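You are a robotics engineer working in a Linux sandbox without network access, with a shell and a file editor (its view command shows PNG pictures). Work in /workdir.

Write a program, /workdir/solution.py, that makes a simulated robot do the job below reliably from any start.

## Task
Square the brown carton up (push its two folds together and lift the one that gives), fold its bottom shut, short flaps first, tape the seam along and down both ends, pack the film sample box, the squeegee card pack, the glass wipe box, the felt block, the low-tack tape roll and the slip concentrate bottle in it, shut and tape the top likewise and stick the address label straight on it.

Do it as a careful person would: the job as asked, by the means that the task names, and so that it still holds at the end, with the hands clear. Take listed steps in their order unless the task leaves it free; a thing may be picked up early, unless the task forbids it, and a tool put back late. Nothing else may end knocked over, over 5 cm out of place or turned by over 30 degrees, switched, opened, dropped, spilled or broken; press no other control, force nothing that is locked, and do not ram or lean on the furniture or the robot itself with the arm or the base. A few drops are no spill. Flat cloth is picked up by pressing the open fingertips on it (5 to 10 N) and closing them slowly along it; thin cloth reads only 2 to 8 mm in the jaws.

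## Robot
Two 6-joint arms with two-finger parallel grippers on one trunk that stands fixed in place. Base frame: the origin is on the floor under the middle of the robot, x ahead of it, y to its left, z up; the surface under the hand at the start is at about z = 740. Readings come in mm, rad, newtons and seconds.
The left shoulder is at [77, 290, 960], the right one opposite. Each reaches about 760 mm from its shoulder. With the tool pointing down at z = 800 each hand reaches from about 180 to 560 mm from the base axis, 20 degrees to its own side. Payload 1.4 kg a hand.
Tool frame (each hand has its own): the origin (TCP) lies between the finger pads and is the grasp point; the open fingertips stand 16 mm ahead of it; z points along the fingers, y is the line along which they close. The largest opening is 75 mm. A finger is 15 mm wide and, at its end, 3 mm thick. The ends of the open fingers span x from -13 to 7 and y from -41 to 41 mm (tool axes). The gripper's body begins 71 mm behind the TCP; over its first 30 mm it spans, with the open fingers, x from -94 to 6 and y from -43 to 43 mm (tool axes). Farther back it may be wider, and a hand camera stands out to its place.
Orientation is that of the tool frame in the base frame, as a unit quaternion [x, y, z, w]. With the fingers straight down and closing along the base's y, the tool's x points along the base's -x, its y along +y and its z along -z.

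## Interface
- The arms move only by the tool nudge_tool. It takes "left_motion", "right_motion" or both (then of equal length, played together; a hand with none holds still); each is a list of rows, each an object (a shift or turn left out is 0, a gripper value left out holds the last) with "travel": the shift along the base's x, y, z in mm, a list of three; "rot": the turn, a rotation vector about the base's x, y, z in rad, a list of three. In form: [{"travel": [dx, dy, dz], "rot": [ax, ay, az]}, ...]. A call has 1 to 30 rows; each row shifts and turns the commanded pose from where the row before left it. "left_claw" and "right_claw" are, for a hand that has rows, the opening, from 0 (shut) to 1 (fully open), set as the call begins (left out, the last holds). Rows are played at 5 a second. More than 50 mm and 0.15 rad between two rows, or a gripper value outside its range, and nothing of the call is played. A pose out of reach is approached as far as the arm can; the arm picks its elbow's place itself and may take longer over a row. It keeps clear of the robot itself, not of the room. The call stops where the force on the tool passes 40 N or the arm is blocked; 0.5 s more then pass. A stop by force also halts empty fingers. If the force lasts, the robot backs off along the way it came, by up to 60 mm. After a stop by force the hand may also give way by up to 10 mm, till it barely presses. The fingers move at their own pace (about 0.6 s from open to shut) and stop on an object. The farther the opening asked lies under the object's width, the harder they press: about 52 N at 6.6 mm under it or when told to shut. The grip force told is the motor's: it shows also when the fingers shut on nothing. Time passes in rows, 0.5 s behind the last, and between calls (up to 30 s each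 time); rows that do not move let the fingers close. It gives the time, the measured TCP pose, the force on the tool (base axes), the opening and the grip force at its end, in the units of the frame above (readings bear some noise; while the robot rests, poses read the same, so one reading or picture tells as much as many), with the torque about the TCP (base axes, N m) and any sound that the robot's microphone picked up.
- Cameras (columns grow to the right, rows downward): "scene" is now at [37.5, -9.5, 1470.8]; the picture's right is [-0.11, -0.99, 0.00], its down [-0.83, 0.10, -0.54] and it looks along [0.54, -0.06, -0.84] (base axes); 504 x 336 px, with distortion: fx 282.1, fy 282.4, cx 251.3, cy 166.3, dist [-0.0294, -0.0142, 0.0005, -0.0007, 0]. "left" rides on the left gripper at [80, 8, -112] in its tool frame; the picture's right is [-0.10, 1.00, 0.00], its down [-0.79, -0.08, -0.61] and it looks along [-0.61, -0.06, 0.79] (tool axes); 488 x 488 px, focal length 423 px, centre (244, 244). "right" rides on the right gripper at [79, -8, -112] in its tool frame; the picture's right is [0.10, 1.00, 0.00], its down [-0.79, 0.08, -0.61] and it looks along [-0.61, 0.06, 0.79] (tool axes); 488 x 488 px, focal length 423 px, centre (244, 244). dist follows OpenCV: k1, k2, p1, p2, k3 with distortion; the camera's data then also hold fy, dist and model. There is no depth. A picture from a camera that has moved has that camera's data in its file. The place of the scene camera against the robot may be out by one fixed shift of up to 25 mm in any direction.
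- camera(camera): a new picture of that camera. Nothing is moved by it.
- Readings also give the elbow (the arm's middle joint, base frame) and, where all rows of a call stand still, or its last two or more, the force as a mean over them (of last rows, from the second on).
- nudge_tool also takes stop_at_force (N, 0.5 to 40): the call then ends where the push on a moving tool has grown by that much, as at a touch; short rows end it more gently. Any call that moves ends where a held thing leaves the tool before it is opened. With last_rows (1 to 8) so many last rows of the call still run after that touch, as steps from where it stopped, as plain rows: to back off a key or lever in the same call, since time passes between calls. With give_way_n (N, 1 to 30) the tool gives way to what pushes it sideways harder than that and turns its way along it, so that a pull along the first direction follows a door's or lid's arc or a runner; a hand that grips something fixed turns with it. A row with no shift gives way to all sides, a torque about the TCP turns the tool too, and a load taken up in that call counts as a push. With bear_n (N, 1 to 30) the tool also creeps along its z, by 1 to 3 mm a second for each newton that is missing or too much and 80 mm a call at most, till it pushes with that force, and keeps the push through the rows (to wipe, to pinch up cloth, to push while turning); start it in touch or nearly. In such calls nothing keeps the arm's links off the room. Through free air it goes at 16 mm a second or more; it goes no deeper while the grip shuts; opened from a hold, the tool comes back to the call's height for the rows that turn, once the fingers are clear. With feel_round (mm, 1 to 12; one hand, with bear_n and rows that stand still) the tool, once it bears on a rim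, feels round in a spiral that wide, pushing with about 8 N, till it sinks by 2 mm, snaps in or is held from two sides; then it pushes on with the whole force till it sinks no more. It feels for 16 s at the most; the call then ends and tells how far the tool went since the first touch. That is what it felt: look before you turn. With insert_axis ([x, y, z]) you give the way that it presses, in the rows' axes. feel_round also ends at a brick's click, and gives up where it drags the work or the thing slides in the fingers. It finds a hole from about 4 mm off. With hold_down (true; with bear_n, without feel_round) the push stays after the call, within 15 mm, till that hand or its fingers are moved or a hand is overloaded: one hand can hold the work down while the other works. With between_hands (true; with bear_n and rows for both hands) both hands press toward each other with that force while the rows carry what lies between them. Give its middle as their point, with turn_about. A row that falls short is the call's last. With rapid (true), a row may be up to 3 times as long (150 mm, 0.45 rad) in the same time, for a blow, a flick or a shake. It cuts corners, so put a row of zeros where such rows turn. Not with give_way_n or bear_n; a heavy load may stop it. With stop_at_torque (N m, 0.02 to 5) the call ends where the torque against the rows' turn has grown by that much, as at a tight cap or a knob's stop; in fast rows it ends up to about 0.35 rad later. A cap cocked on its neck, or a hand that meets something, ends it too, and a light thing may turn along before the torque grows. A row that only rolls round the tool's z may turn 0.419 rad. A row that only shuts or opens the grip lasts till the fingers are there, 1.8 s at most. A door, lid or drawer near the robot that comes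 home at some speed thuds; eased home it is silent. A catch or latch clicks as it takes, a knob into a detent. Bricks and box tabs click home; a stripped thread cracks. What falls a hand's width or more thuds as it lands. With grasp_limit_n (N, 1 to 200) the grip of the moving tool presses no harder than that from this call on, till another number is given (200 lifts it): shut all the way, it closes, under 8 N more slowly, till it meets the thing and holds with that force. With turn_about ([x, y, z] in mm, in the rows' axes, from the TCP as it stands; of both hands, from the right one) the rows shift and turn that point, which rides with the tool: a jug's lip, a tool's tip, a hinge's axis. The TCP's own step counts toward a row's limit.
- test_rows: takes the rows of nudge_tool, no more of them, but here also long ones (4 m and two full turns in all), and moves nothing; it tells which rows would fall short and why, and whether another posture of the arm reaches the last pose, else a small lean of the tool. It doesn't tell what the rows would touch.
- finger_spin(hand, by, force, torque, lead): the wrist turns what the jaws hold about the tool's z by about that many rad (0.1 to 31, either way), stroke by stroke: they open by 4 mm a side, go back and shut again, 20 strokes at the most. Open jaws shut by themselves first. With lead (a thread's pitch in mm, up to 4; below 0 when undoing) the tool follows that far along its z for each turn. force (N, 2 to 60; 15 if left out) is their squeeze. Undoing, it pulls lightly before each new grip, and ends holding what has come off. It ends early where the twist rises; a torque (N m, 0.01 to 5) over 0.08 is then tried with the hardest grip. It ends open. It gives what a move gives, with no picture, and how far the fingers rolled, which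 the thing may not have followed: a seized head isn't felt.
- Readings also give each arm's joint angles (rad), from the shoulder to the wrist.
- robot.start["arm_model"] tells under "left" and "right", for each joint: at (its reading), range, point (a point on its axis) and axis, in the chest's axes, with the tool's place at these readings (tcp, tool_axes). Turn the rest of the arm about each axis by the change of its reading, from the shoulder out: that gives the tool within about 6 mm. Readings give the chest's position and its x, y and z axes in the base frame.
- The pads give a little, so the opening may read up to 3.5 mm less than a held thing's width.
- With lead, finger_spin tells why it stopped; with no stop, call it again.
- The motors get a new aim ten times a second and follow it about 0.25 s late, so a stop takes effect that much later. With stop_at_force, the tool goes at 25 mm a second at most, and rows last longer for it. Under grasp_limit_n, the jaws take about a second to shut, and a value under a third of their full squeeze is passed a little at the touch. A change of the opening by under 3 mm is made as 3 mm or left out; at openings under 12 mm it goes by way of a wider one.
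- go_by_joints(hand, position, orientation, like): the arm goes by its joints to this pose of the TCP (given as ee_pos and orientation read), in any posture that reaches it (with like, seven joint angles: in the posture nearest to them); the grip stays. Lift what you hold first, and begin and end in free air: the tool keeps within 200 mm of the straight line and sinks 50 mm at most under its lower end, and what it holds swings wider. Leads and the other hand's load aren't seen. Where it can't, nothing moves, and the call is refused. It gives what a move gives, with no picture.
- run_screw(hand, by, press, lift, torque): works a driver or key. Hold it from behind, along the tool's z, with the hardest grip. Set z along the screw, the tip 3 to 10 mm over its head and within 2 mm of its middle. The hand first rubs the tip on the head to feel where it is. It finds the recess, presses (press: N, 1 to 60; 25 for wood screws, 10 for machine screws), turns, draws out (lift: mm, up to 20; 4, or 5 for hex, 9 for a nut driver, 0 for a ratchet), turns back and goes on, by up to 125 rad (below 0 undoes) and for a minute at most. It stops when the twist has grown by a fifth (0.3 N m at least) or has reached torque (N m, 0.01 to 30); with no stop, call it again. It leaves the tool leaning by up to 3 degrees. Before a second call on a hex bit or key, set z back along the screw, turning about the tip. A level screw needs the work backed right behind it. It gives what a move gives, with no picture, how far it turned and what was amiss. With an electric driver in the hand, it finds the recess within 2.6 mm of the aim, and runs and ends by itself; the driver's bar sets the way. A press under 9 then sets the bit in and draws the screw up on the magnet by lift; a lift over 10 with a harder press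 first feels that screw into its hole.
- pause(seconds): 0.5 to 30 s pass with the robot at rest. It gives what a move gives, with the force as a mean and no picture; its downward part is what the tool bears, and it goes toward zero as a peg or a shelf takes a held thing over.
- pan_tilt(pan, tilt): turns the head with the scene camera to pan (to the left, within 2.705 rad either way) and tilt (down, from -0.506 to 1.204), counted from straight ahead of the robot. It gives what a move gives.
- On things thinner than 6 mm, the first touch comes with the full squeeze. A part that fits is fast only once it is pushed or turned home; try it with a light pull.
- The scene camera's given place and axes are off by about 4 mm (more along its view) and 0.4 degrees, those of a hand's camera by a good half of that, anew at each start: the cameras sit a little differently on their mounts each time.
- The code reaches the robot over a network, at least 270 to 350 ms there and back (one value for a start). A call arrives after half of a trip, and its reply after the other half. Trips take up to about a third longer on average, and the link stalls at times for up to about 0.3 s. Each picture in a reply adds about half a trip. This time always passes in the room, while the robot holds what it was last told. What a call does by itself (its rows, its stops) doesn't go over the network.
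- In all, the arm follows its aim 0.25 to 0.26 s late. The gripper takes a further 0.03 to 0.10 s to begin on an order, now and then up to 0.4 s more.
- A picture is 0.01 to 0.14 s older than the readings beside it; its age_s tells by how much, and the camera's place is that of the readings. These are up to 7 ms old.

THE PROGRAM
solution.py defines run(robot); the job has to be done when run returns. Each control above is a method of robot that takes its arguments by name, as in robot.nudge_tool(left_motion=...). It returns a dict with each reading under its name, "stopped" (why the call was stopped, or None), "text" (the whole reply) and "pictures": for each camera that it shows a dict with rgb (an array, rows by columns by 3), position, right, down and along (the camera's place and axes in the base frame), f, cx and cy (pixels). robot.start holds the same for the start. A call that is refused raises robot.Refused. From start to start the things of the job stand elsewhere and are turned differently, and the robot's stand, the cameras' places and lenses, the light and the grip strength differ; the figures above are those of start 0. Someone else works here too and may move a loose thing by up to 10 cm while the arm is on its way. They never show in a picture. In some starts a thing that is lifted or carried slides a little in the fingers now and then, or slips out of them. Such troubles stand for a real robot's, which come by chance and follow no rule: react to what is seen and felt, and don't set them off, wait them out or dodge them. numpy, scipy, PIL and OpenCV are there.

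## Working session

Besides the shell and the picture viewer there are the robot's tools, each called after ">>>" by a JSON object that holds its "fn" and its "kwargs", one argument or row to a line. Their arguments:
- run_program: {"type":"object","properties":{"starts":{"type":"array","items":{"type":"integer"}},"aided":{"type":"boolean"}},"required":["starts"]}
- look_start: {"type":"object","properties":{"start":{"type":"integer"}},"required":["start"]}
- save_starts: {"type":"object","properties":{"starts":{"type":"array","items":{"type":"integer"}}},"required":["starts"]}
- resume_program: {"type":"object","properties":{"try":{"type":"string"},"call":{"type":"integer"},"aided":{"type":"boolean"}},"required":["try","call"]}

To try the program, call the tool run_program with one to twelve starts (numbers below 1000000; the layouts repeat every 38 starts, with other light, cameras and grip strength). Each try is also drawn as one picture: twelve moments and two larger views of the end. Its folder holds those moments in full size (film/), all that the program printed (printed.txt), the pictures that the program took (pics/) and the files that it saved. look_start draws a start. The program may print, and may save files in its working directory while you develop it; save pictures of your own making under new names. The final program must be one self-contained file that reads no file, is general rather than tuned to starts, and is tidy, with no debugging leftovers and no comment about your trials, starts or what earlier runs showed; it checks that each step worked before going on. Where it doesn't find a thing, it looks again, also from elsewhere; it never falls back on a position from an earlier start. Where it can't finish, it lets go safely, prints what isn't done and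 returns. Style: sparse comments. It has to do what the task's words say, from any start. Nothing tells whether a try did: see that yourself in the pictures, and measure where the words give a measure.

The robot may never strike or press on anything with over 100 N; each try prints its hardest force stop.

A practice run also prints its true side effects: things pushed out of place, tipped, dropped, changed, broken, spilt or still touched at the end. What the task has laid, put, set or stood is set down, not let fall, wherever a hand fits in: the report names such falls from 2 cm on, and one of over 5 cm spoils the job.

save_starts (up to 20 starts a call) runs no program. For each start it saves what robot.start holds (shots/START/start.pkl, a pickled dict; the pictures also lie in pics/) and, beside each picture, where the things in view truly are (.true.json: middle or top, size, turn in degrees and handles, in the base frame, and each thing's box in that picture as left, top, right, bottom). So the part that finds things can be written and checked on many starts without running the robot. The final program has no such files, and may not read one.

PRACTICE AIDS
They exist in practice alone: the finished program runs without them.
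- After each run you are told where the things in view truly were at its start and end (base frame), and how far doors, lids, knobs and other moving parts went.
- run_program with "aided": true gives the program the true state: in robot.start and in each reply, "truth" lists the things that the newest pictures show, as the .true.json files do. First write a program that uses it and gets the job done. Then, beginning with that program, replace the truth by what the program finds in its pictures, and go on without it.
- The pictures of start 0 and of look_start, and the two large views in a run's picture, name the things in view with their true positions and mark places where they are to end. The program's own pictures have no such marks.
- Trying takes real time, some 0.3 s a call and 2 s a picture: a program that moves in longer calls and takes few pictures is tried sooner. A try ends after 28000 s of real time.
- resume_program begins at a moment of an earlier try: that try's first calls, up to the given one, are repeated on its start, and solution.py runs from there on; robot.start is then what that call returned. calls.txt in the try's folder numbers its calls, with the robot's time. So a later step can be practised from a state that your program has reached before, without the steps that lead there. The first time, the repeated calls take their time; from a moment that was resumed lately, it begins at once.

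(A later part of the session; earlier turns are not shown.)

```bash
cd /workdir; cp -r src bak/src_ctx18a; wc -l src/*.py; cat src/ORDER; cat src/bot.py
```

```text
    29 src/base0.py
   337 src/bot.py
    89 src/cam.py
   226 src/dev.py
   182 src/find.py
   252 src/fold.py
   143 src/geom.py
   193 src/job.py
   170 src/label.py
     5 src/main.py
   344 src/pack.py
   122 src/plan.py
   139 src/room.py
   186 src/see.py
    81 src/shapes.py
   318 src/sight.py
   170 src/square.py
   298 src/tape.py
    90 src/turn.py
  3374 total
src/geom.py src/cam.py src/see.py src/room.py src/bot.py src/shapes.py src/fold.py src/square.py src/tape.py src/turn.py src/pack.py src/label.py src/find.py src/sight.py src/plan.py src/job.py


# ---------------------------------------------------------------- motion

class Trouble(Exception):
    pass


TIP = vec(0, 0, 16)
STIFFNESS = vec(80, 80, 80, 10, 10, 10)
LAG = np.radians([0.25, 0.6, 0.55, 0.35, 0.5, 0.4])
PLAY = np.radians([0.16, 0.04, 0.02, 0.04, 0.04, 0.05])
FLEX = np.radians([0.0, -0.05, -0.03, -0.66, -0.95, -0.1])
# An arm's errors: joint zeros, extra flex of four joints, the shift and turn of its foot, and those of its camera.
SKEW_USUAL = np.r_[np.radians([0, 0.3, -0.15]), np.zeros(9), -1.7, 0, rad(-0.88), np.zeros(7)]
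SKEW_SPREAD = np.r_[np.radians([0.4, 0.4, 0.35, 2.6, 1.3, 2.4, 0.015, 0.04, 0.15, 0.2]),
                    8, 2.5, 2, np.radians([0.2, 0.35, 0.25]), 1.6, 1.3, 4.5, np.radians([0.15, 0.1, 0.15])]


def small(x):
    return pose(x[:3], Rotation.from_rotvec(x[3:6]).as_matrix())


def twist(T):
    return np.r_[T[:3, 3], rotvec(T)]


def joint_axes(side, q):
    s = SIGN[side]
    shoulder, elbow, wrist, palm, T = arm_points(side, q)
    t = vec(s * math.sin(q[0]), math.cos(q[0]), 0)
    axes = np.array([-s * EZ, t, t, t, s * unit(cross(palm - wrist, t)), -s * T[:3, 2]])
    return np.array([vec(60, s * 300, 960), shoulder, elbow, wrist, palm, palm]), axes, T


def torques(side, q, point, force):
    """Joint torques (N m) made by a force at a point."""
    origins, axes, _ = joint_axes(side, q)
    return (cross(point - origins, force) * axes).sum(1) / 1000


def own_weight(side, q):
    shoulder, elbow, wrist, palm, T = arm_points(side, q)
    origins, axes, _ = joint_axes(side, q)
    total = np.zeros(6)
    for count, mass, point in ((2, 1.2, (shoulder + elbow) / 2), (3, 1.0, (elbow + wrist) / 2), (4, 0.45, wrist),
                               (5, 0.4, palm), (6, 0.7, apply(T, (-38, 0, -95)))):
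        total[:count] += (cross(point - origins, -9.81e-3 * mass * EZ) * axes).sum(1)[:count]
    return total


class Arm:
    """One arm: what it was told, and how its true pose differs from its readings."""

    def __init__(self, side, reading):
        self.side = side
        self.skew = SKEW_USUAL
        self.sent = reading
        self.way = np.zeros(6)
        self.trim = np.zeros(6)
        self.load = (0.0, np.zeros(3))
        self.press, self.contact = np.zeros(3), TIP
        self.opening, self.holds, self.taken = 75.0, np.zeros((0, 4)), None
        self.aim = self.true(reading)

    def grasp(self, weight, centre, holds, opening):
        """Note a thing as held, with the pose and opening at which it can be set down again."""
        self.load, self.holds, self.taken = (weight, centre), holds, (self.aim, opening)

    def release(self):
        self.load, self.holds, self.taken = (0.0, np.zeros(3)), np.zeros((0, 4)), None

    def balls(self, Q, opening=None, skip=()):
        hand = hand_balls(self.side, self.opening if opening is None else opening, 'fingers' not in skip)
        return arm_balls(self.side, Q, hand if 'load' in skip else np.r_[hand, self.holds])

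    def carried(self, q):
        """Joint torques from the thing in the hand and from the push that is asked for."""
        weight, centre = self.load
        if not weight and not self.press.any():
            return np.zeros(6)
        T = arm_points(self.side, q)[4]
        return torques(self.side, q, apply(T, centre), -weight * EZ) + torques(self.side, q, apply(T, self.contact), -self.press)

    def bent(self, q, skew, way):
        flex = FLEX + np.r_[0, skew[6:10], 0]
        return skew[:6] - flex * (own_weight(self.side, q) + self.carried(q)) - PLAY * way

    def mount(self, skew):
        foot = pose((60, SIGN[self.side] * 300, 960))
        return foot @ small(skew[10:16]) @ inv(foot)

    def true(self, reading, skew=None, way=None):
        skew, way = self.skew if skew is None else skew, self.way if way is None else way
        q = solve_arm(self.side, reading)[0]
        bent = arm_points(self.side, q + self.bent(q, skew, way))[4]
        return self.mount(skew) @ bent @ inv(arm_points(self.side, q)[4]) @ reading

    def joints(self, T):
        """Motor angles that bring the tool truly to T, and their distance from the limits."""
        q, margin = solve_arm(self.side, inv(self.mount(self.skew)) @ T)
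        reach = min(q[2] - FORE_BEND - 0.15, margin if q[2] <= FORE_BEND + 1e-6 else 9)
        q = q - self.bent(q, self.skew, self.way)
        return q, float(min((q - LOW).min(), (HIGH - q).min(), reach))

    def reached(self, q):
        return self.true(arm_points(self.side, q)[4])

    def order(self, T, press):
        """The pose to command next, with friction and load allowed for."""
        step = self.joints(T)[0] - self.joints(self.aim)[0]
        self.way = np.clip(self.way + step / rad(0.15), -1, 1)
        self.trim = self.trim * np.exp(-abs(step) / 0.12)
        self.aim, self.press = T, press
        q = self.joints(T)[0]
        lead = np.clip(self.carried(q) / STIFFNESS, -0.43, 0.43)
        if press.any():
            lead *= min(1, 112 / (1 + norm(arm_points(self.side, q - lead)[4][:3, 3] - arm_points(self.side, q)[4][:3, 3])))
        q = q + LAG * self.way + self.trim - lead
        self.sent = arm_points(self.side, np.clip(q, LOW + 0.012, HIGH - 0.012))[4]
        return self.sent


class Bot:
    """Both arms, moved in true base coordinates."""

    def __init__(self, robot):
        self.robot = robot
        self.last = robot.start
        self.arm = {h: Arm(h, self.reading(h)) for h in SIDES}
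        self.solids, self.shroud = {}, []
        self.heard, self.most_rows = '', 26

    def reading(self, h):
        return pose(self.last[h + '_ee_pos'], Rotation.from_quat(self.last[h + '_orientation']).as_matrix())

    def at(self, h):
        return self.arm[h].true(self.reading(h))

    def aim(self, h):
        return self.arm[h].aim

    def width(self, h):
        return self.last[h + '_width']

    def error(self, h):
        return self.at(h)[:3, 3] - self.aim(h)[:3, 3]

    def push(self, h):
        """The outer force on the tool, from how far the joints stand off their aims."""
        arm = self.arm[h]
        q = solve_arm(h, self.reading(h))[0]
        off = (q - solve_arm(h, arm.sent)[0] + LAG * arm.way) * STIFFNESS - arm.carried(q)
        point = apply(self.at(h), arm.contact)
        J = np.column_stack([torques(h, q, point, e) for e in np.eye(3)])
        noise = LAG * STIFFNESS
        return np.linalg.lstsq(J / noise[:, None], off / noise, rcond=None)[0] - arm.press

    def move(self, left=None, right=None, speed=180.0, spin=0.6, claw=None, rest=0, press=None, least=1, **options):
        """Play lists of poses, both hands in step, with a push for the end or for each pose; returns why it stopped early, or None."""
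        paths = {h: [p] if isinstance(p, np.ndarray) else list(p) for h, p in zip(SIDES, (left, right)) if p is not None}
        for h in [*(claw or {}), *(press or {})]:
            paths.setdefault(h, [self.aim(h)])
        tracks, marks = {h: [self.aim(h)] for h in paths}, [0]
        for k in range(max(len(p) for p in paths.values())):
            ends = {h: (tracks[h][-1], p[min(k, len(p) - 1)]) for h, p in paths.items()}
            n = max(max(norm(b[:3, 3] - a[:3, 3]) / speed, norm(rotvec(b @ inv(a))) / spin) for a, b in ends.values())
            n = max(1, math.ceil(5 * n - 1e-6), least)
            marks.append(marks[-1] + n)
            for h, (a, b) in ends.items():
                tracks[h] += [blend(a, b, (i + 1) / n) for i in range(n)]
        for h, t in tracks.items():
            t += [t[-1]] * rest
            worst = min((self.arm[h].joints(T) for T in t), key=lambda a: a[1])
            if worst[1] < -0.01: print('  !! margin', h, round(worst[1], 2), [round(float(a), 2) for a in worst[0]]) #DEV
        count = marks[-1] + rest
        chunk = math.ceil(count / math.ceil(count / self.most_rows))
        for h in tracks:
            pushes = np.vstack([self.arm[h].press, (press or {}).get(h, self.arm[h].press)])
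            knots = marks if len(pushes) == len(marks) else [0, marks[-1]]
            tracks[h] = list(zip(tracks[h], np.column_stack([np.interp(range(count + 1), knots, part) for part in pushes.T])))
        for i in range(0, count, chunk):
            stop = self.play({h: t[i:i + chunk + 1] for h, t in tracks.items()}, claw or {}, options)
            if stop:
                return stop
        return None

    def play(self, tracks, claw, options):
        orders = {h: [self.arm[h].sent] + [self.arm[h].order(*step) for step in t[1:]] for h, t in tracks.items()}
        options = {'grasp_limit_n': 200, **options} if claw else options
        while len(next(iter(orders.values()))) > 1:
            fine = {h: o[:1] for h, o in orders.items()}
            for k in range(len(next(iter(orders.values()))) - 1):
                n = max(max(norm(o[k + 1][:3, 3] - o[k][:3, 3]) / 49.5, norm(rotvec(o[k + 1] @ inv(o[k]))) / 0.149) for o in orders.values())
                n = max(1, math.ceil(n))
                for h, o in orders.items():
                    fine[h] += [blend(o[k], o[k + 1], (i + 1) / n) for i in range(n)]
            call = {h + '_motion': [{'travel': (B[:3, 3] - A[:3, 3]).tolist(), 'rot': rotvec(B @ inv(A)).tolist()}
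                                    for A, B in zip(o[:30], o[1:31])] for h, o in fine.items()}
            call.update({h + '_claw': float(np.clip(w / 75.0, 0, 1)) for h, w in claw.items()})
            try:
                self.last = self.robot.nudge_tool(**call, **options)
            except self.robot.Refused as why:
                self.pause(0.5)
                self.last = {**self.last, 'stopped': 'refused: %s' % why}
            for h, w in claw.items():
                self.arm[h].opening = max(w, min(self.width(h), self.arm[h].opening))
            self.heard += ' '.join(re.findall(r'heard: ([^\n]*)', self.last['text']))
            self.log(tracks) #DEV
            stop = self.last['stopped'] or ('out of reach' if 'out of reach' in self.last['text'] else None)
            if not stop and any(norm(self.push(h)) > 18 + norm(self.last[h + '_contact_force']) for h in SIDES):
                stop = 'the push gave way'
            if not stop:
                orders = {h: o[30:] for h, o in fine.items()}
            elif 'left the tool' in stop:
                lost = [h for h in tracks if self.arm[h].taken and OTHER[h] + ' hand' not in stop]
                if lost:
                    self.arm[lost[0]].release()
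                    for h in tracks:
                        self.resync(h)
                    raise Trouble('a thing slipped out of the %s hand' % lost[0])
                row = int(re.search(r'row (\d+)', stop)[1])
                orders = {h: [self.reading(h)] + o[min(row, len(o) - 1):] for h, o in fine.items()}
            else:
                for h in SIDES if re.search('blocked|gave way', stop) else tracks:
                    self.resync(h)
                return stop
        return None

    def pause(self, seconds):
        self.last = self.robot.pause(seconds=seconds)

    def resync(self, h):
        arm = self.arm[h]
        arm.sent, arm.way, arm.trim, arm.press = self.reading(h), np.zeros(6), np.zeros(6), np.zeros(3)
        arm.aim = self.at(h)

    def rebase(self, h):
        """In free air: if the hand is not where it was sent, take its orders to have been those that led to where it is."""
        arm = self.arm[h]
        if norm(self.error(h)) > 6:
            print('   rebase', h, self.error(h)) #DEV
            arm.aim, arm.trim = self.at(h), np.zeros(6)
            arm.order(arm.aim, np.zeros(3))

    def settle(self, *hands, within=1.5, tries=3):
        """In free air: trim the orders till the hands are where they were sent."""
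        for _ in range(tries):
            off = [h for h in hands if norm(self.error(h)) > within]
            if not off:
                break
            for h in off:
                arm = self.arm[h]
                arm.trim = np.clip(arm.trim + 0.8 * (arm.joints(arm.aim)[0] - solve_arm(h, self.reading(h))[0]), -0.15, 0.15)
            self.move(**{h: self.aim(h) for h in off})

    def posture(self, h, T=None):
        return solve_arm(h, self.aim(h) if T is None else T)[0]

    def gaps(self, h, Q, skip=(), other=None, opening=None, instead=None):
        """Least distance of an arm from the room and from the other arm, for each posture."""
        mine = centres, radii = self.arm[h].balls(Q, opening, skip)
        solids = [s for name, group in {**self.solids, **(instead or {})}.items() if name not in skip for s in group]
        gap = (distances(centres, solids) - radii).min(1)
        gap = np.minimum(gap, (distances(centres[:, 2:], BODY) - radii[2:]).min(1) - 5)
        gap = np.minimum(gap, ball_gaps((centres[:, :2], radii[:2]), (centres[:, 9:], radii[9:])))
        if 'table' not in skip:
            gap = np.minimum(gap, (centres[..., 2] - radii).min(1) - TABLE)
        if 'arm' not in skip:
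            gap = np.minimum(gap, ball_gaps(mine, self.arm[OTHER[h]].balls(self.posture(OTHER[h]) if other is None else other)) - 5)
        return gap

    def merit(self, h, poses, enough=25.0, **how):
        """How well an arm can take these poses, in mm of clearance; negative where it cannot."""
        solved = [self.arm[h].joints(T) for T in poses]
        slack = min(m for _, m in solved) - 0.03
        if slack < 0:
            return 100 * slack - 100
        return min(float(self.gaps(h, np.array([self.posture(h, T) for T in poses]), **how).min()), 200 * slack, enough)

    def reachable(self, h, T):
        """The pose drawn towards the arm's foot as far as is needed to reach it."""
        poses = [shifted(T, k * unit(foot(h) - T[:3, 3]) * (1, 1, 0)) for k in range(0, 140, 10)]
        return next((U for U in poses if self.arm[h].joints(U)[1] > 0.03), T)

    def travel(self, left=None, right=None, claw=None, speed=240.0):
        """Go to poses through free air, round whatever is known to stand in the way."""
        goals = {h: T for h, T in zip(SIDES, (left, right)) if T is not None}
        claw = claw or {}
        ends = {h: (self.posture(h), self.posture(h, T)) for h, T in goals.items()}

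        def test(h, other, clear):
            opening = max(self.arm[h].opening, claw.get(h, 0))

            def room(Q):
                centres, radii = self.arm[h].balls(Q, opening)
                return np.array([self.gaps(h, Q, other=other, opening=opening), (distances(centres, self.shroud) - radii).min(1) + 15])
            (a, b), need = ends[h], room(np.array(ends[h])).T[..., None] - 1
            limit = min(0.12, *[(np.minimum(q - LOW, HIGH - q)).min() - 1e-3 for q in ends[h]])

            def free(Q):
                least = np.minimum(*[k + 0.2 * np.linalg.norm((Q - q) * REACH, axis=1) for k, q in zip(need, (a, b))])
                inside = (np.minimum(Q - LOW, HIGH - Q).min(1) > limit) & (Q[:, 2] > min(0.5, a[2], b[2]) - 1e-3)
                return inside & (room(Q) > np.minimum(clear, least)).all(0)
            return free
        for clear, order in itertools.product((28, 10, 0), itertools.permutations(goals)):
            ways, other = {}, None
            for h in order:
                blocked = self.gaps(h, ends[h][1], skip=[*self.solids, 'table'], other=other)[0] < -3
                ways[h] = None if blocked else find_way(*ends[h], test(h, other, clear))
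                other = ends[h][1]
            if all(ways.values()):
                break
        else:
            raise Trouble('no free way for the %s arm' % ' and '.join(goals))
        paths = {h: self.rows_along(h, ways[h], goals[h], speed) for h in order}
        moves = [{h: path} for h, path in paths.items()]
        if len(paths) == 2:
            n = max(map(len, paths.values()))
            both = {h: p + p[-1:] * (n - len(p)) for h, p in paths.items()}
            gaps = ball_gaps(*[self.arm[h].balls(np.array([self.posture(h, T) for T in p])) for h, p in both.items()])
            if gaps.min() > min(50.0, gaps[0] - 1, gaps[-1] - 1):
                moves = [both]
        for move in moves:
            stop = self.move(**move, claw={h: w for h, w in claw.items() if h in move}, speed=245, spin=0.745)
            if stop:
                raise Trouble('an arm was stopped on its way: ' + stop)

    def rows_along(self, h, way, goal, speed):
        """Poses a row apart along a joint-space path, easing off at its corners."""
        poses = []
        for a, b in zip(way, way[1:]):
            Ts = [arm_points(h, q)[4] for q in np.linspace(a, b, 9)]
            n = 8 * max(max(norm(B[:3, 3] - A[:3, 3]), 300 * norm(rotvec(B @ inv(A)))) for A, B in zip(Ts, Ts[1:])) / (0.17 * speed)
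            steps = np.linspace(0, 1, math.ceil(n + 1e-6) + 1)[1:]
            poses += [arm_points(h, a + (b - a) * t)[4] for t in steps]
        return poses[:-1] + [goal]
```

```bash
cd /workdir; cat src/fold.py
```

```text
# ---------------------------------------------------------------- folding

RIDGES = np.array([(-44, 12, -46), (-44, -12, -46), (4, 17, -46), (4, -17, -46)], float)


def pointed(point, R, contact=TIP):
    return pose(np.asarray(point, float) - R @ contact, R)


def leaning(heading, lean, roll=0.0):
    """Tool axes with the fingers leant from straight down towards a heading; the camera is on top at no roll."""
    d = vec(math.cos(heading), math.sin(heading), 0)
    return facing(d * math.sin(lean) - EZ * math.cos(lean), d * math.cos(lean) + EZ * math.sin(lean)) @ rot(EZ, roll)


def sole_path(C, heading, roll, angles):
    """Poses that bear down on a flap's free edge with a flank of the shut fingers; heading 0 is tips inward."""
    toes = math.copysign(1, math.cos(heading))
    R = leaning(heading - math.pi / 2, rad(55), roll)
    ridges = RIDGES @ R.T
    rise = np.arctan2(ridges[:, 2], toes * ridges[:, 1])
    ridge = unit(RIDGES[np.argmin(rise)])
    reach = abs(math.cos(rise.min())) / max(abs((R @ ridge)[1]), 0.5)
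    for angle in angles:
        slope = rad(np.interp(angle, (0, 15, 35), (16, 10, 0)))
        want = -toes * slope + rad(np.interp(angle, (65, 95), (0, 13 * (toes > 0))))
        contact = TIP + ridge * 26 * reach + vec(5 * np.sign(ridge[0]), 3 * np.sign(ridge[1]), -2)
        T = pointed(rot(EX, rad(angle)) @ (0, BOARD, FLAP), rot(EX, toes * (want - rise.min())) @ R, contact)
        yield C @ T, contact, C[:3, :3] @ (0, -math.tan(slope), -1)


class Folding:
    def choose(self, options, what, least=0.0):
        """The best of (score, ...) options; one that was tried before yields to others that are nearly as good."""
        def name(option):
            return (what, *[a for a in option[1:] if isinstance(a, (int, str))])
        options = list(options)
        best = max((o for o in options if o[0] >= least - 5 * min(self.attempt, 3)), key=lambda o: o[0] - 4 * self.tried[name(o)], default=None)
        if best is None:
            print('   best', max([o[0] for o in options], default=None)) #DEV
            raise Trouble('found no way to ' + what)
        self.tried[name(best)] += 1
        print('   choose', what, [round(float(a), 1) if isinstance(a, float) else a for a in best if isinstance(a, (int, float, str))]) #DEV
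        return best[1:]

    def aside(self, h):
        return pose((210, SIGN[h] * 470, 1010), facing((0.25, 0, -1), -EX))

    def alone(self, h, T, **how):
        """Bring one hand to T with the other out of its way."""
        b, o = self.bot, OTHER[h]
        near = b.gaps(h, b.posture(h, T), skip=[*b.solids, 'table'])[0] < 90
        b.travel(**{h: T}, **({o: self.aside(o)} if near else {}), **how)

    def together(self, **how):
        try:
            self.bot.travel(**how)
        except Trouble:
            self.bot.travel(left=self.aside('left'))
            self.bot.travel(**how)

    def pinches(self, end, spot):
        """Ways to pinch the upper flap at one end of the lying carton and to stand it on or near a spot."""
        b, box = self.bot, self.box
        wall = max(LONG, key=lambda w: box.crease(w, end)[2, 3])

        def pinch(tilt, slant, along, side):
            return box.crease(wall, end, -tilt) @ pose((along, BOARD / 2, 55), facing((math.sin(slant), 0, -math.cos(slant)), side * EX))

        def way(start, goal):
            inward = -(goal @ inv(box.pose) @ box.crease(wall, end))[:3, 1]
            A, B = shifted(start, 45 * EZ), shifted(goal, 30 * EZ + 25 * inward)
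            return [shifted(blend(A, B, t), 45 * math.sin(math.pi * t) * EZ) for t in np.linspace(0, 1, 9)] + [shifted(goal, 12 * EZ + 18 * inward)]
        offsets = np.array([(0, 0, 0), (0, 0, -0.14), (-20, 0, 0), (15, -15, -0.14), (-45, -10, 0), (-70, -40, -0.1)])
        goals = [(0.25 * norm(d * (1, 1, 150)), standing(*(spot + d + (0, 0, half)), end)) for d in offsets for half in (0, math.pi)]
        goals = [(cost, goal.pose) for cost, goal in goals if norm(rotvec(goal.pose @ inv(box.pose))) < 2.1 and self.standing_room(goal, 75) > -20]
        for h, tilt, slant, along, side in itertools.product(SIDES, (15, 25), range(-60, 61, 15), (-40, 0, 40), (1, -1)):
            grip, held = pinch(rad(tilt), rad(slant), along, side), inv(box.pose) @ pinch(0, rad(slant), along, side)
            ends = [(cost, goal) for cost, goal in goals if solve_arm(h, goal @ held)[1] > 0]
            if not ends or solve_arm(h, grip)[1] < 0:
                continue
            room = min(b.merit(h, [grip], skip=['carton', 'arm']), b.merit(h, [grip @ pose((0, 0, -55))], opening=60, skip=['arm']))
            for cost, goal in ends if room > 0 else []:
                path = [T @ held for T in way(grip @ inv(held), goal)]
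                score = min(room, b.merit(h, path + [goal @ held @ pose((0, 0, -40))], skip=['carton', 'arm']))
                yield score - 0.1 * (tilt - 15) - 0.03 * abs(along) - cost, h, tilt, slant, along, grip, held, path, goal

    def stand_up(self, end, spot):
        b, box = self.bot, self.box
        h, tilt, _, _, grip, held, path, goal = self.choose(self.pinches(end, spot), 'stand the carton up', -20)
        arm = b.arm[h]
        astride = shifted(grip, -0.9 * tilt * EZ)
        self.alone(h, astride @ pose((0, 0, -55)), claw={h: 60})
        if self.stirred():
            return
        b.settle(h)
        b.move(**{h: astride}, speed=60)
        b.move(**{h: grip}, claw={h: 0}, least=3, rest=3)
        self.note('pinched w%.1f' % b.width(h)) #DEV
        if not 0.5 < b.width(h) < 8:
            b.move(claw={h: 60}, rest=2)
            b.move(**{h: astride @ pose((0, 0, -55))})
            raise Trouble('the flap is not in the fingers')
        arm.grasp(1.0, inv(held)[:3, 3], arm.holds, 60)
        b.move(**{h: path[:-1]}, speed=110, spin=0.45, rest=2)
        self.note('path') #DEV
        b.move(**{h: [path[-1], shifted(goal, -4 * EZ) @ held]}, speed=35)
        self.note('down') #DEV
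        arm.release()
        b.move(claw={h: 30}, rest=2)
        self.note('open') #DEV
        b.move(**{h: [goal @ held @ pose((0, 0, -40)), shifted(goal @ held @ pose((0, 0, -50)), 15 * EZ)]}, speed=70)
        self.resurvey([box.moved(goal), box.moved(box.pose)])

    def soles(self, wall, end, hands, shifts):
        """Ways to fold a flap inward, each with its score."""
        b, box = self.bot, self.box
        angles = np.linspace(deg(box.flaps[wall, end]), 86, 10)
        rest = {'carton': box.solids(but=[(wall, end)] + [(w, end) for w in RIM if box.flaps[w, end] > rad(30 if wall in LONG else 70)])}
        for h, shift, heading, roll in itertools.product(hands, shifts, (0, 20, -20, 180, 160, 200), range(-90, 91, 30)):
            C = shifted(box.crease(wall, end), shift * self.seam(end)[:3, 0])
            steps = list(sole_path(C, rad(heading), rad(roll), angles))
            sweep = [shifted(steps[0][0], 30 * EZ)] + [T for T, _, _ in steps[::3]]
            score = b.merit(h, sweep, skip=['arm'], opening=0, instead=rest)
            yield score - 10 * abs(math.sin(rad(heading))) - 0.04 * (abs(roll) + abs(shift)), h, shift, heading, roll, sweep, steps

    def pins(self, wall, end, beside):
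        """Ways to hold a flap down with the left fingertips while the one on the wall beside is folded."""
        b, box = self.bot, self.box
        C, leftward = box.crease(wall, end), self.seam(end)[:3, 0]
        away = np.sign(C[:3, 0] @ (leftward if wall in LONG else C[:3, 3] - box.crease(beside, end)[:3, 3]))
        rest = {'carton': box.solids(but=[(wall, end)])}
        angles = np.linspace(min(box.flaps[wall, end], rad(85)), math.pi / 2, 3)
        for out, veer, lean, roll in itertools.product((65, 85) if wall in LONG else (20, 32), (0, 20, -20), (15, 30, 45, 55), (180, 135, 225, 90, -90)):
            R = leaning(heading_of(-leftward) + rad(veer), rad(lean), rad(roll))
            poses = [pointed(apply(box.crease(wall, end, a), (away * out, BOARD, 50)), R) for a in angles]
            poses = [shifted(poses[0], z * EZ) for z in (60, 15)] + poses
            yield b.merit('left', poses[::2], skip=['arm', 'fingers'], opening=0, instead=rest) - 0.03 * lean, out, veer, lean, roll, poses

    def pairs(self, soles, pins, besides=()):
        """Ways to fold a flap with the right hand while the left one, also clear of some poses besides, pins another."""
        b = self.bot
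        soles, pins = (sorted(options, key=lambda o: -o[0])[:n] for options, n in ((soles, 20), (pins, 50)))
        down, up = (b.arm['left'].balls(np.array([b.posture('left', o[-1][k]) for o in pins]), 0) for k in (-1, 0))
        for score, _, *way, sweep, steps in soles:
            right = [b.arm['right'].balls(b.posture('right', T), 0) for T in [*sweep, *besides]]
            room = np.min([ball_gaps(down, r) for r in right] + [ball_gaps(up, right[-1 if besides else 0])], 0) - 8
            for (own, *how, poses), gap in zip(pins, room):
                yield min(score, own, gap) + 0.1 * min(own, gap, 25), *way, *how, sweep, steps, poses

    def pin(self, poses, force):
        b = self.bot
        b.move(left=poses[1], speed=80)
        b.settle('left', within=2)
        b.move(left=poses[2:], press={'left': -force * EZ}, speed=35)
        self.note('pinned') #DEV

    def unpin(self, poses):
        self.bot.move(left=poses[1::-1], press={'left': np.zeros(3)}, speed=80)

    def bear(self, h, steps, force):
        """Bring a flap down under the hand's flank; gives the poses passed, which are all unless it jammed or was missed."""
        b = self.bot
        b.settle(h, within=2.5)
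        b.move(**{h: steps[0][0]}, speed=50)
        for begin, end in ((1, 3), (3, 5), (5, 7), (7, 10)):
            b.arm[h].contact = steps[end - 2][1]
            stop = b.move(**{h: [T for T, _, _ in steps[begin:end]]}, press={h: force * steps[end - 1][2]}, speed=35)
            self.note('press') #DEV
            if stop or not -42 < b.error(h)[2] < 22:
                return [T for T, _, _ in steps[:end - 1]]
        return [T for T, _, _ in steps]

    def ease(self, h, passed, above):
        back = passed[-2:2:-1] + [shifted(passed[min(2, len(passed) - 1)], 15 * EZ), above]
        self.bot.move(**{h: back}, press={h: np.zeros(3)}, speed=90)
        self.bot.arm[h].contact = TIP

    def fold_short(self, wall, end, dwell):
        b = self.bot
        h, *_, sweep, steps = self.choose(self.soles(wall, end, SIDES, [0]), 'fold a short %s flap' % end, -8)
        self.alone(h, sweep[0], claw={h: 0})
        if not self.stirred():
            passed = self.bear(h, steps, 5.5)
            if len(passed) == len(steps):
                b.pause(dwell)
                self.box.flaps[wall, end] = rad(50)
            self.ease(h, passed, sweep[0])

    def long_ways(self, wall, end, pins, besides=()):
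        return self.pairs(self.soles(wall, end, ['right'], (-15, -45, -70)), pins, besides)

    def fold_long(self, end, near, first, second):
        """Fold both long flaps with the right hand, while the left pins the near short flap and then the first long one."""
        b, box = self.bot, self.box
        what = 'fold the long %s flaps' % end
        *_, sweep, steps, pin = self.choose(self.long_ways(first, end, self.pins(near, end, first)), what, -8)
        self.together(left=pin[0], right=sweep[0], claw={'left': 0, 'right': 0})
        if self.stirred():
            return
        self.pin(pin, 3.5)
        passed = self.bear('right', steps, 8.0)
        self.unpin(pin)
        if len(passed) == len(steps):
            box.flaps.update({(first, end): rad(90), (near, end): rad(90)})
            self.survey()
            pin = self.choose(self.long_ways(second, end, self.pins(first, end, second), sweep), what, -8)[-1]
            b.travel(left=pin[0])
            self.pin(pin, 6.5)
            self.ease('right', passed, sweep[0])
            self.survey()
            *_, sweep, steps, _ = self.choose(self.long_ways(second, end, [(25, pin[-1:])]), what, -8)
            b.travel(right=sweep[0])
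            passed = self.bear('right', steps, 8.0)
            if len(passed) == len(steps):
                b.pause(15)
                box.flaps[second, end] = rad(52)
            self.unpin([pin[0], shifted(pin[1], 10 * EZ)])
            box.flaps[first, end] = rad(52)
        self.ease('right', passed, sweep[0])

    def straddles(self, wall, end, depth):
        b, box = self.bot, self.box
        C, rest = box.crease(wall, end), {'carton': [box.flap(w, end) for w in LONG]}
        for h, side, lean in itertools.product(SIDES, (1, -1), range(-45, 46, 5)):
            R = facing((math.sin(rad(lean)), 0, -math.cos(rad(lean))), side * EX)
            poses = [C @ pointed((0.5 * depth * math.tan(rad(lean)), -15, z), R) for z in (65, 20, 0, -depth)]
            score = b.merit(h, poses, skip=['carton', 'arm'], opening=60)
            if score > -10:
                yield min(score, b.merit(h, poses, skip=['arm'], opening=60, instead=rest) + 8) - 0.1 * abs(lean), h, lean, poses

    def break_crease(self, wall, end, depth, gap, dwell):
        """With a finger each side of the wall, bend the flap well past level so that it stays down."""
        b, box = self.bot, self.box
        h, _, (above, touch, level, deep) = self.choose(self.straddles(wall, end, depth), 'set the %s %s flap' % (wall, end), -8)
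        self.alone(h, above, claw={h: 60})
        if self.stirred():
            return
        b.settle(h, within=2)
        b.move(**{h: [touch, level]}, press={h: -7 * EZ}, speed=50)
        self.note('level') #DEV
        if b.error(h)[2] < 15:
            b.move(**{h: deep}, press={h: -6 * EZ}, speed=40)
            self.note('deep') #DEV
            b.move(**{h: shifted(deep, 8 * box.crease(wall, end)[:3, 1])}, claw={h: gap}, press={h: -4 * EZ}, least=2, rest=2)
            self.note('squeezed') #DEV
            b.pause(dwell)
            b.move(**{h: deep}, claw={h: 60}, least=2, rest=1)
            box.flaps[wall, end] = rad(87)
        b.move(**{h: [level, above]}, press={h: np.zeros(3)}, speed=90)
```

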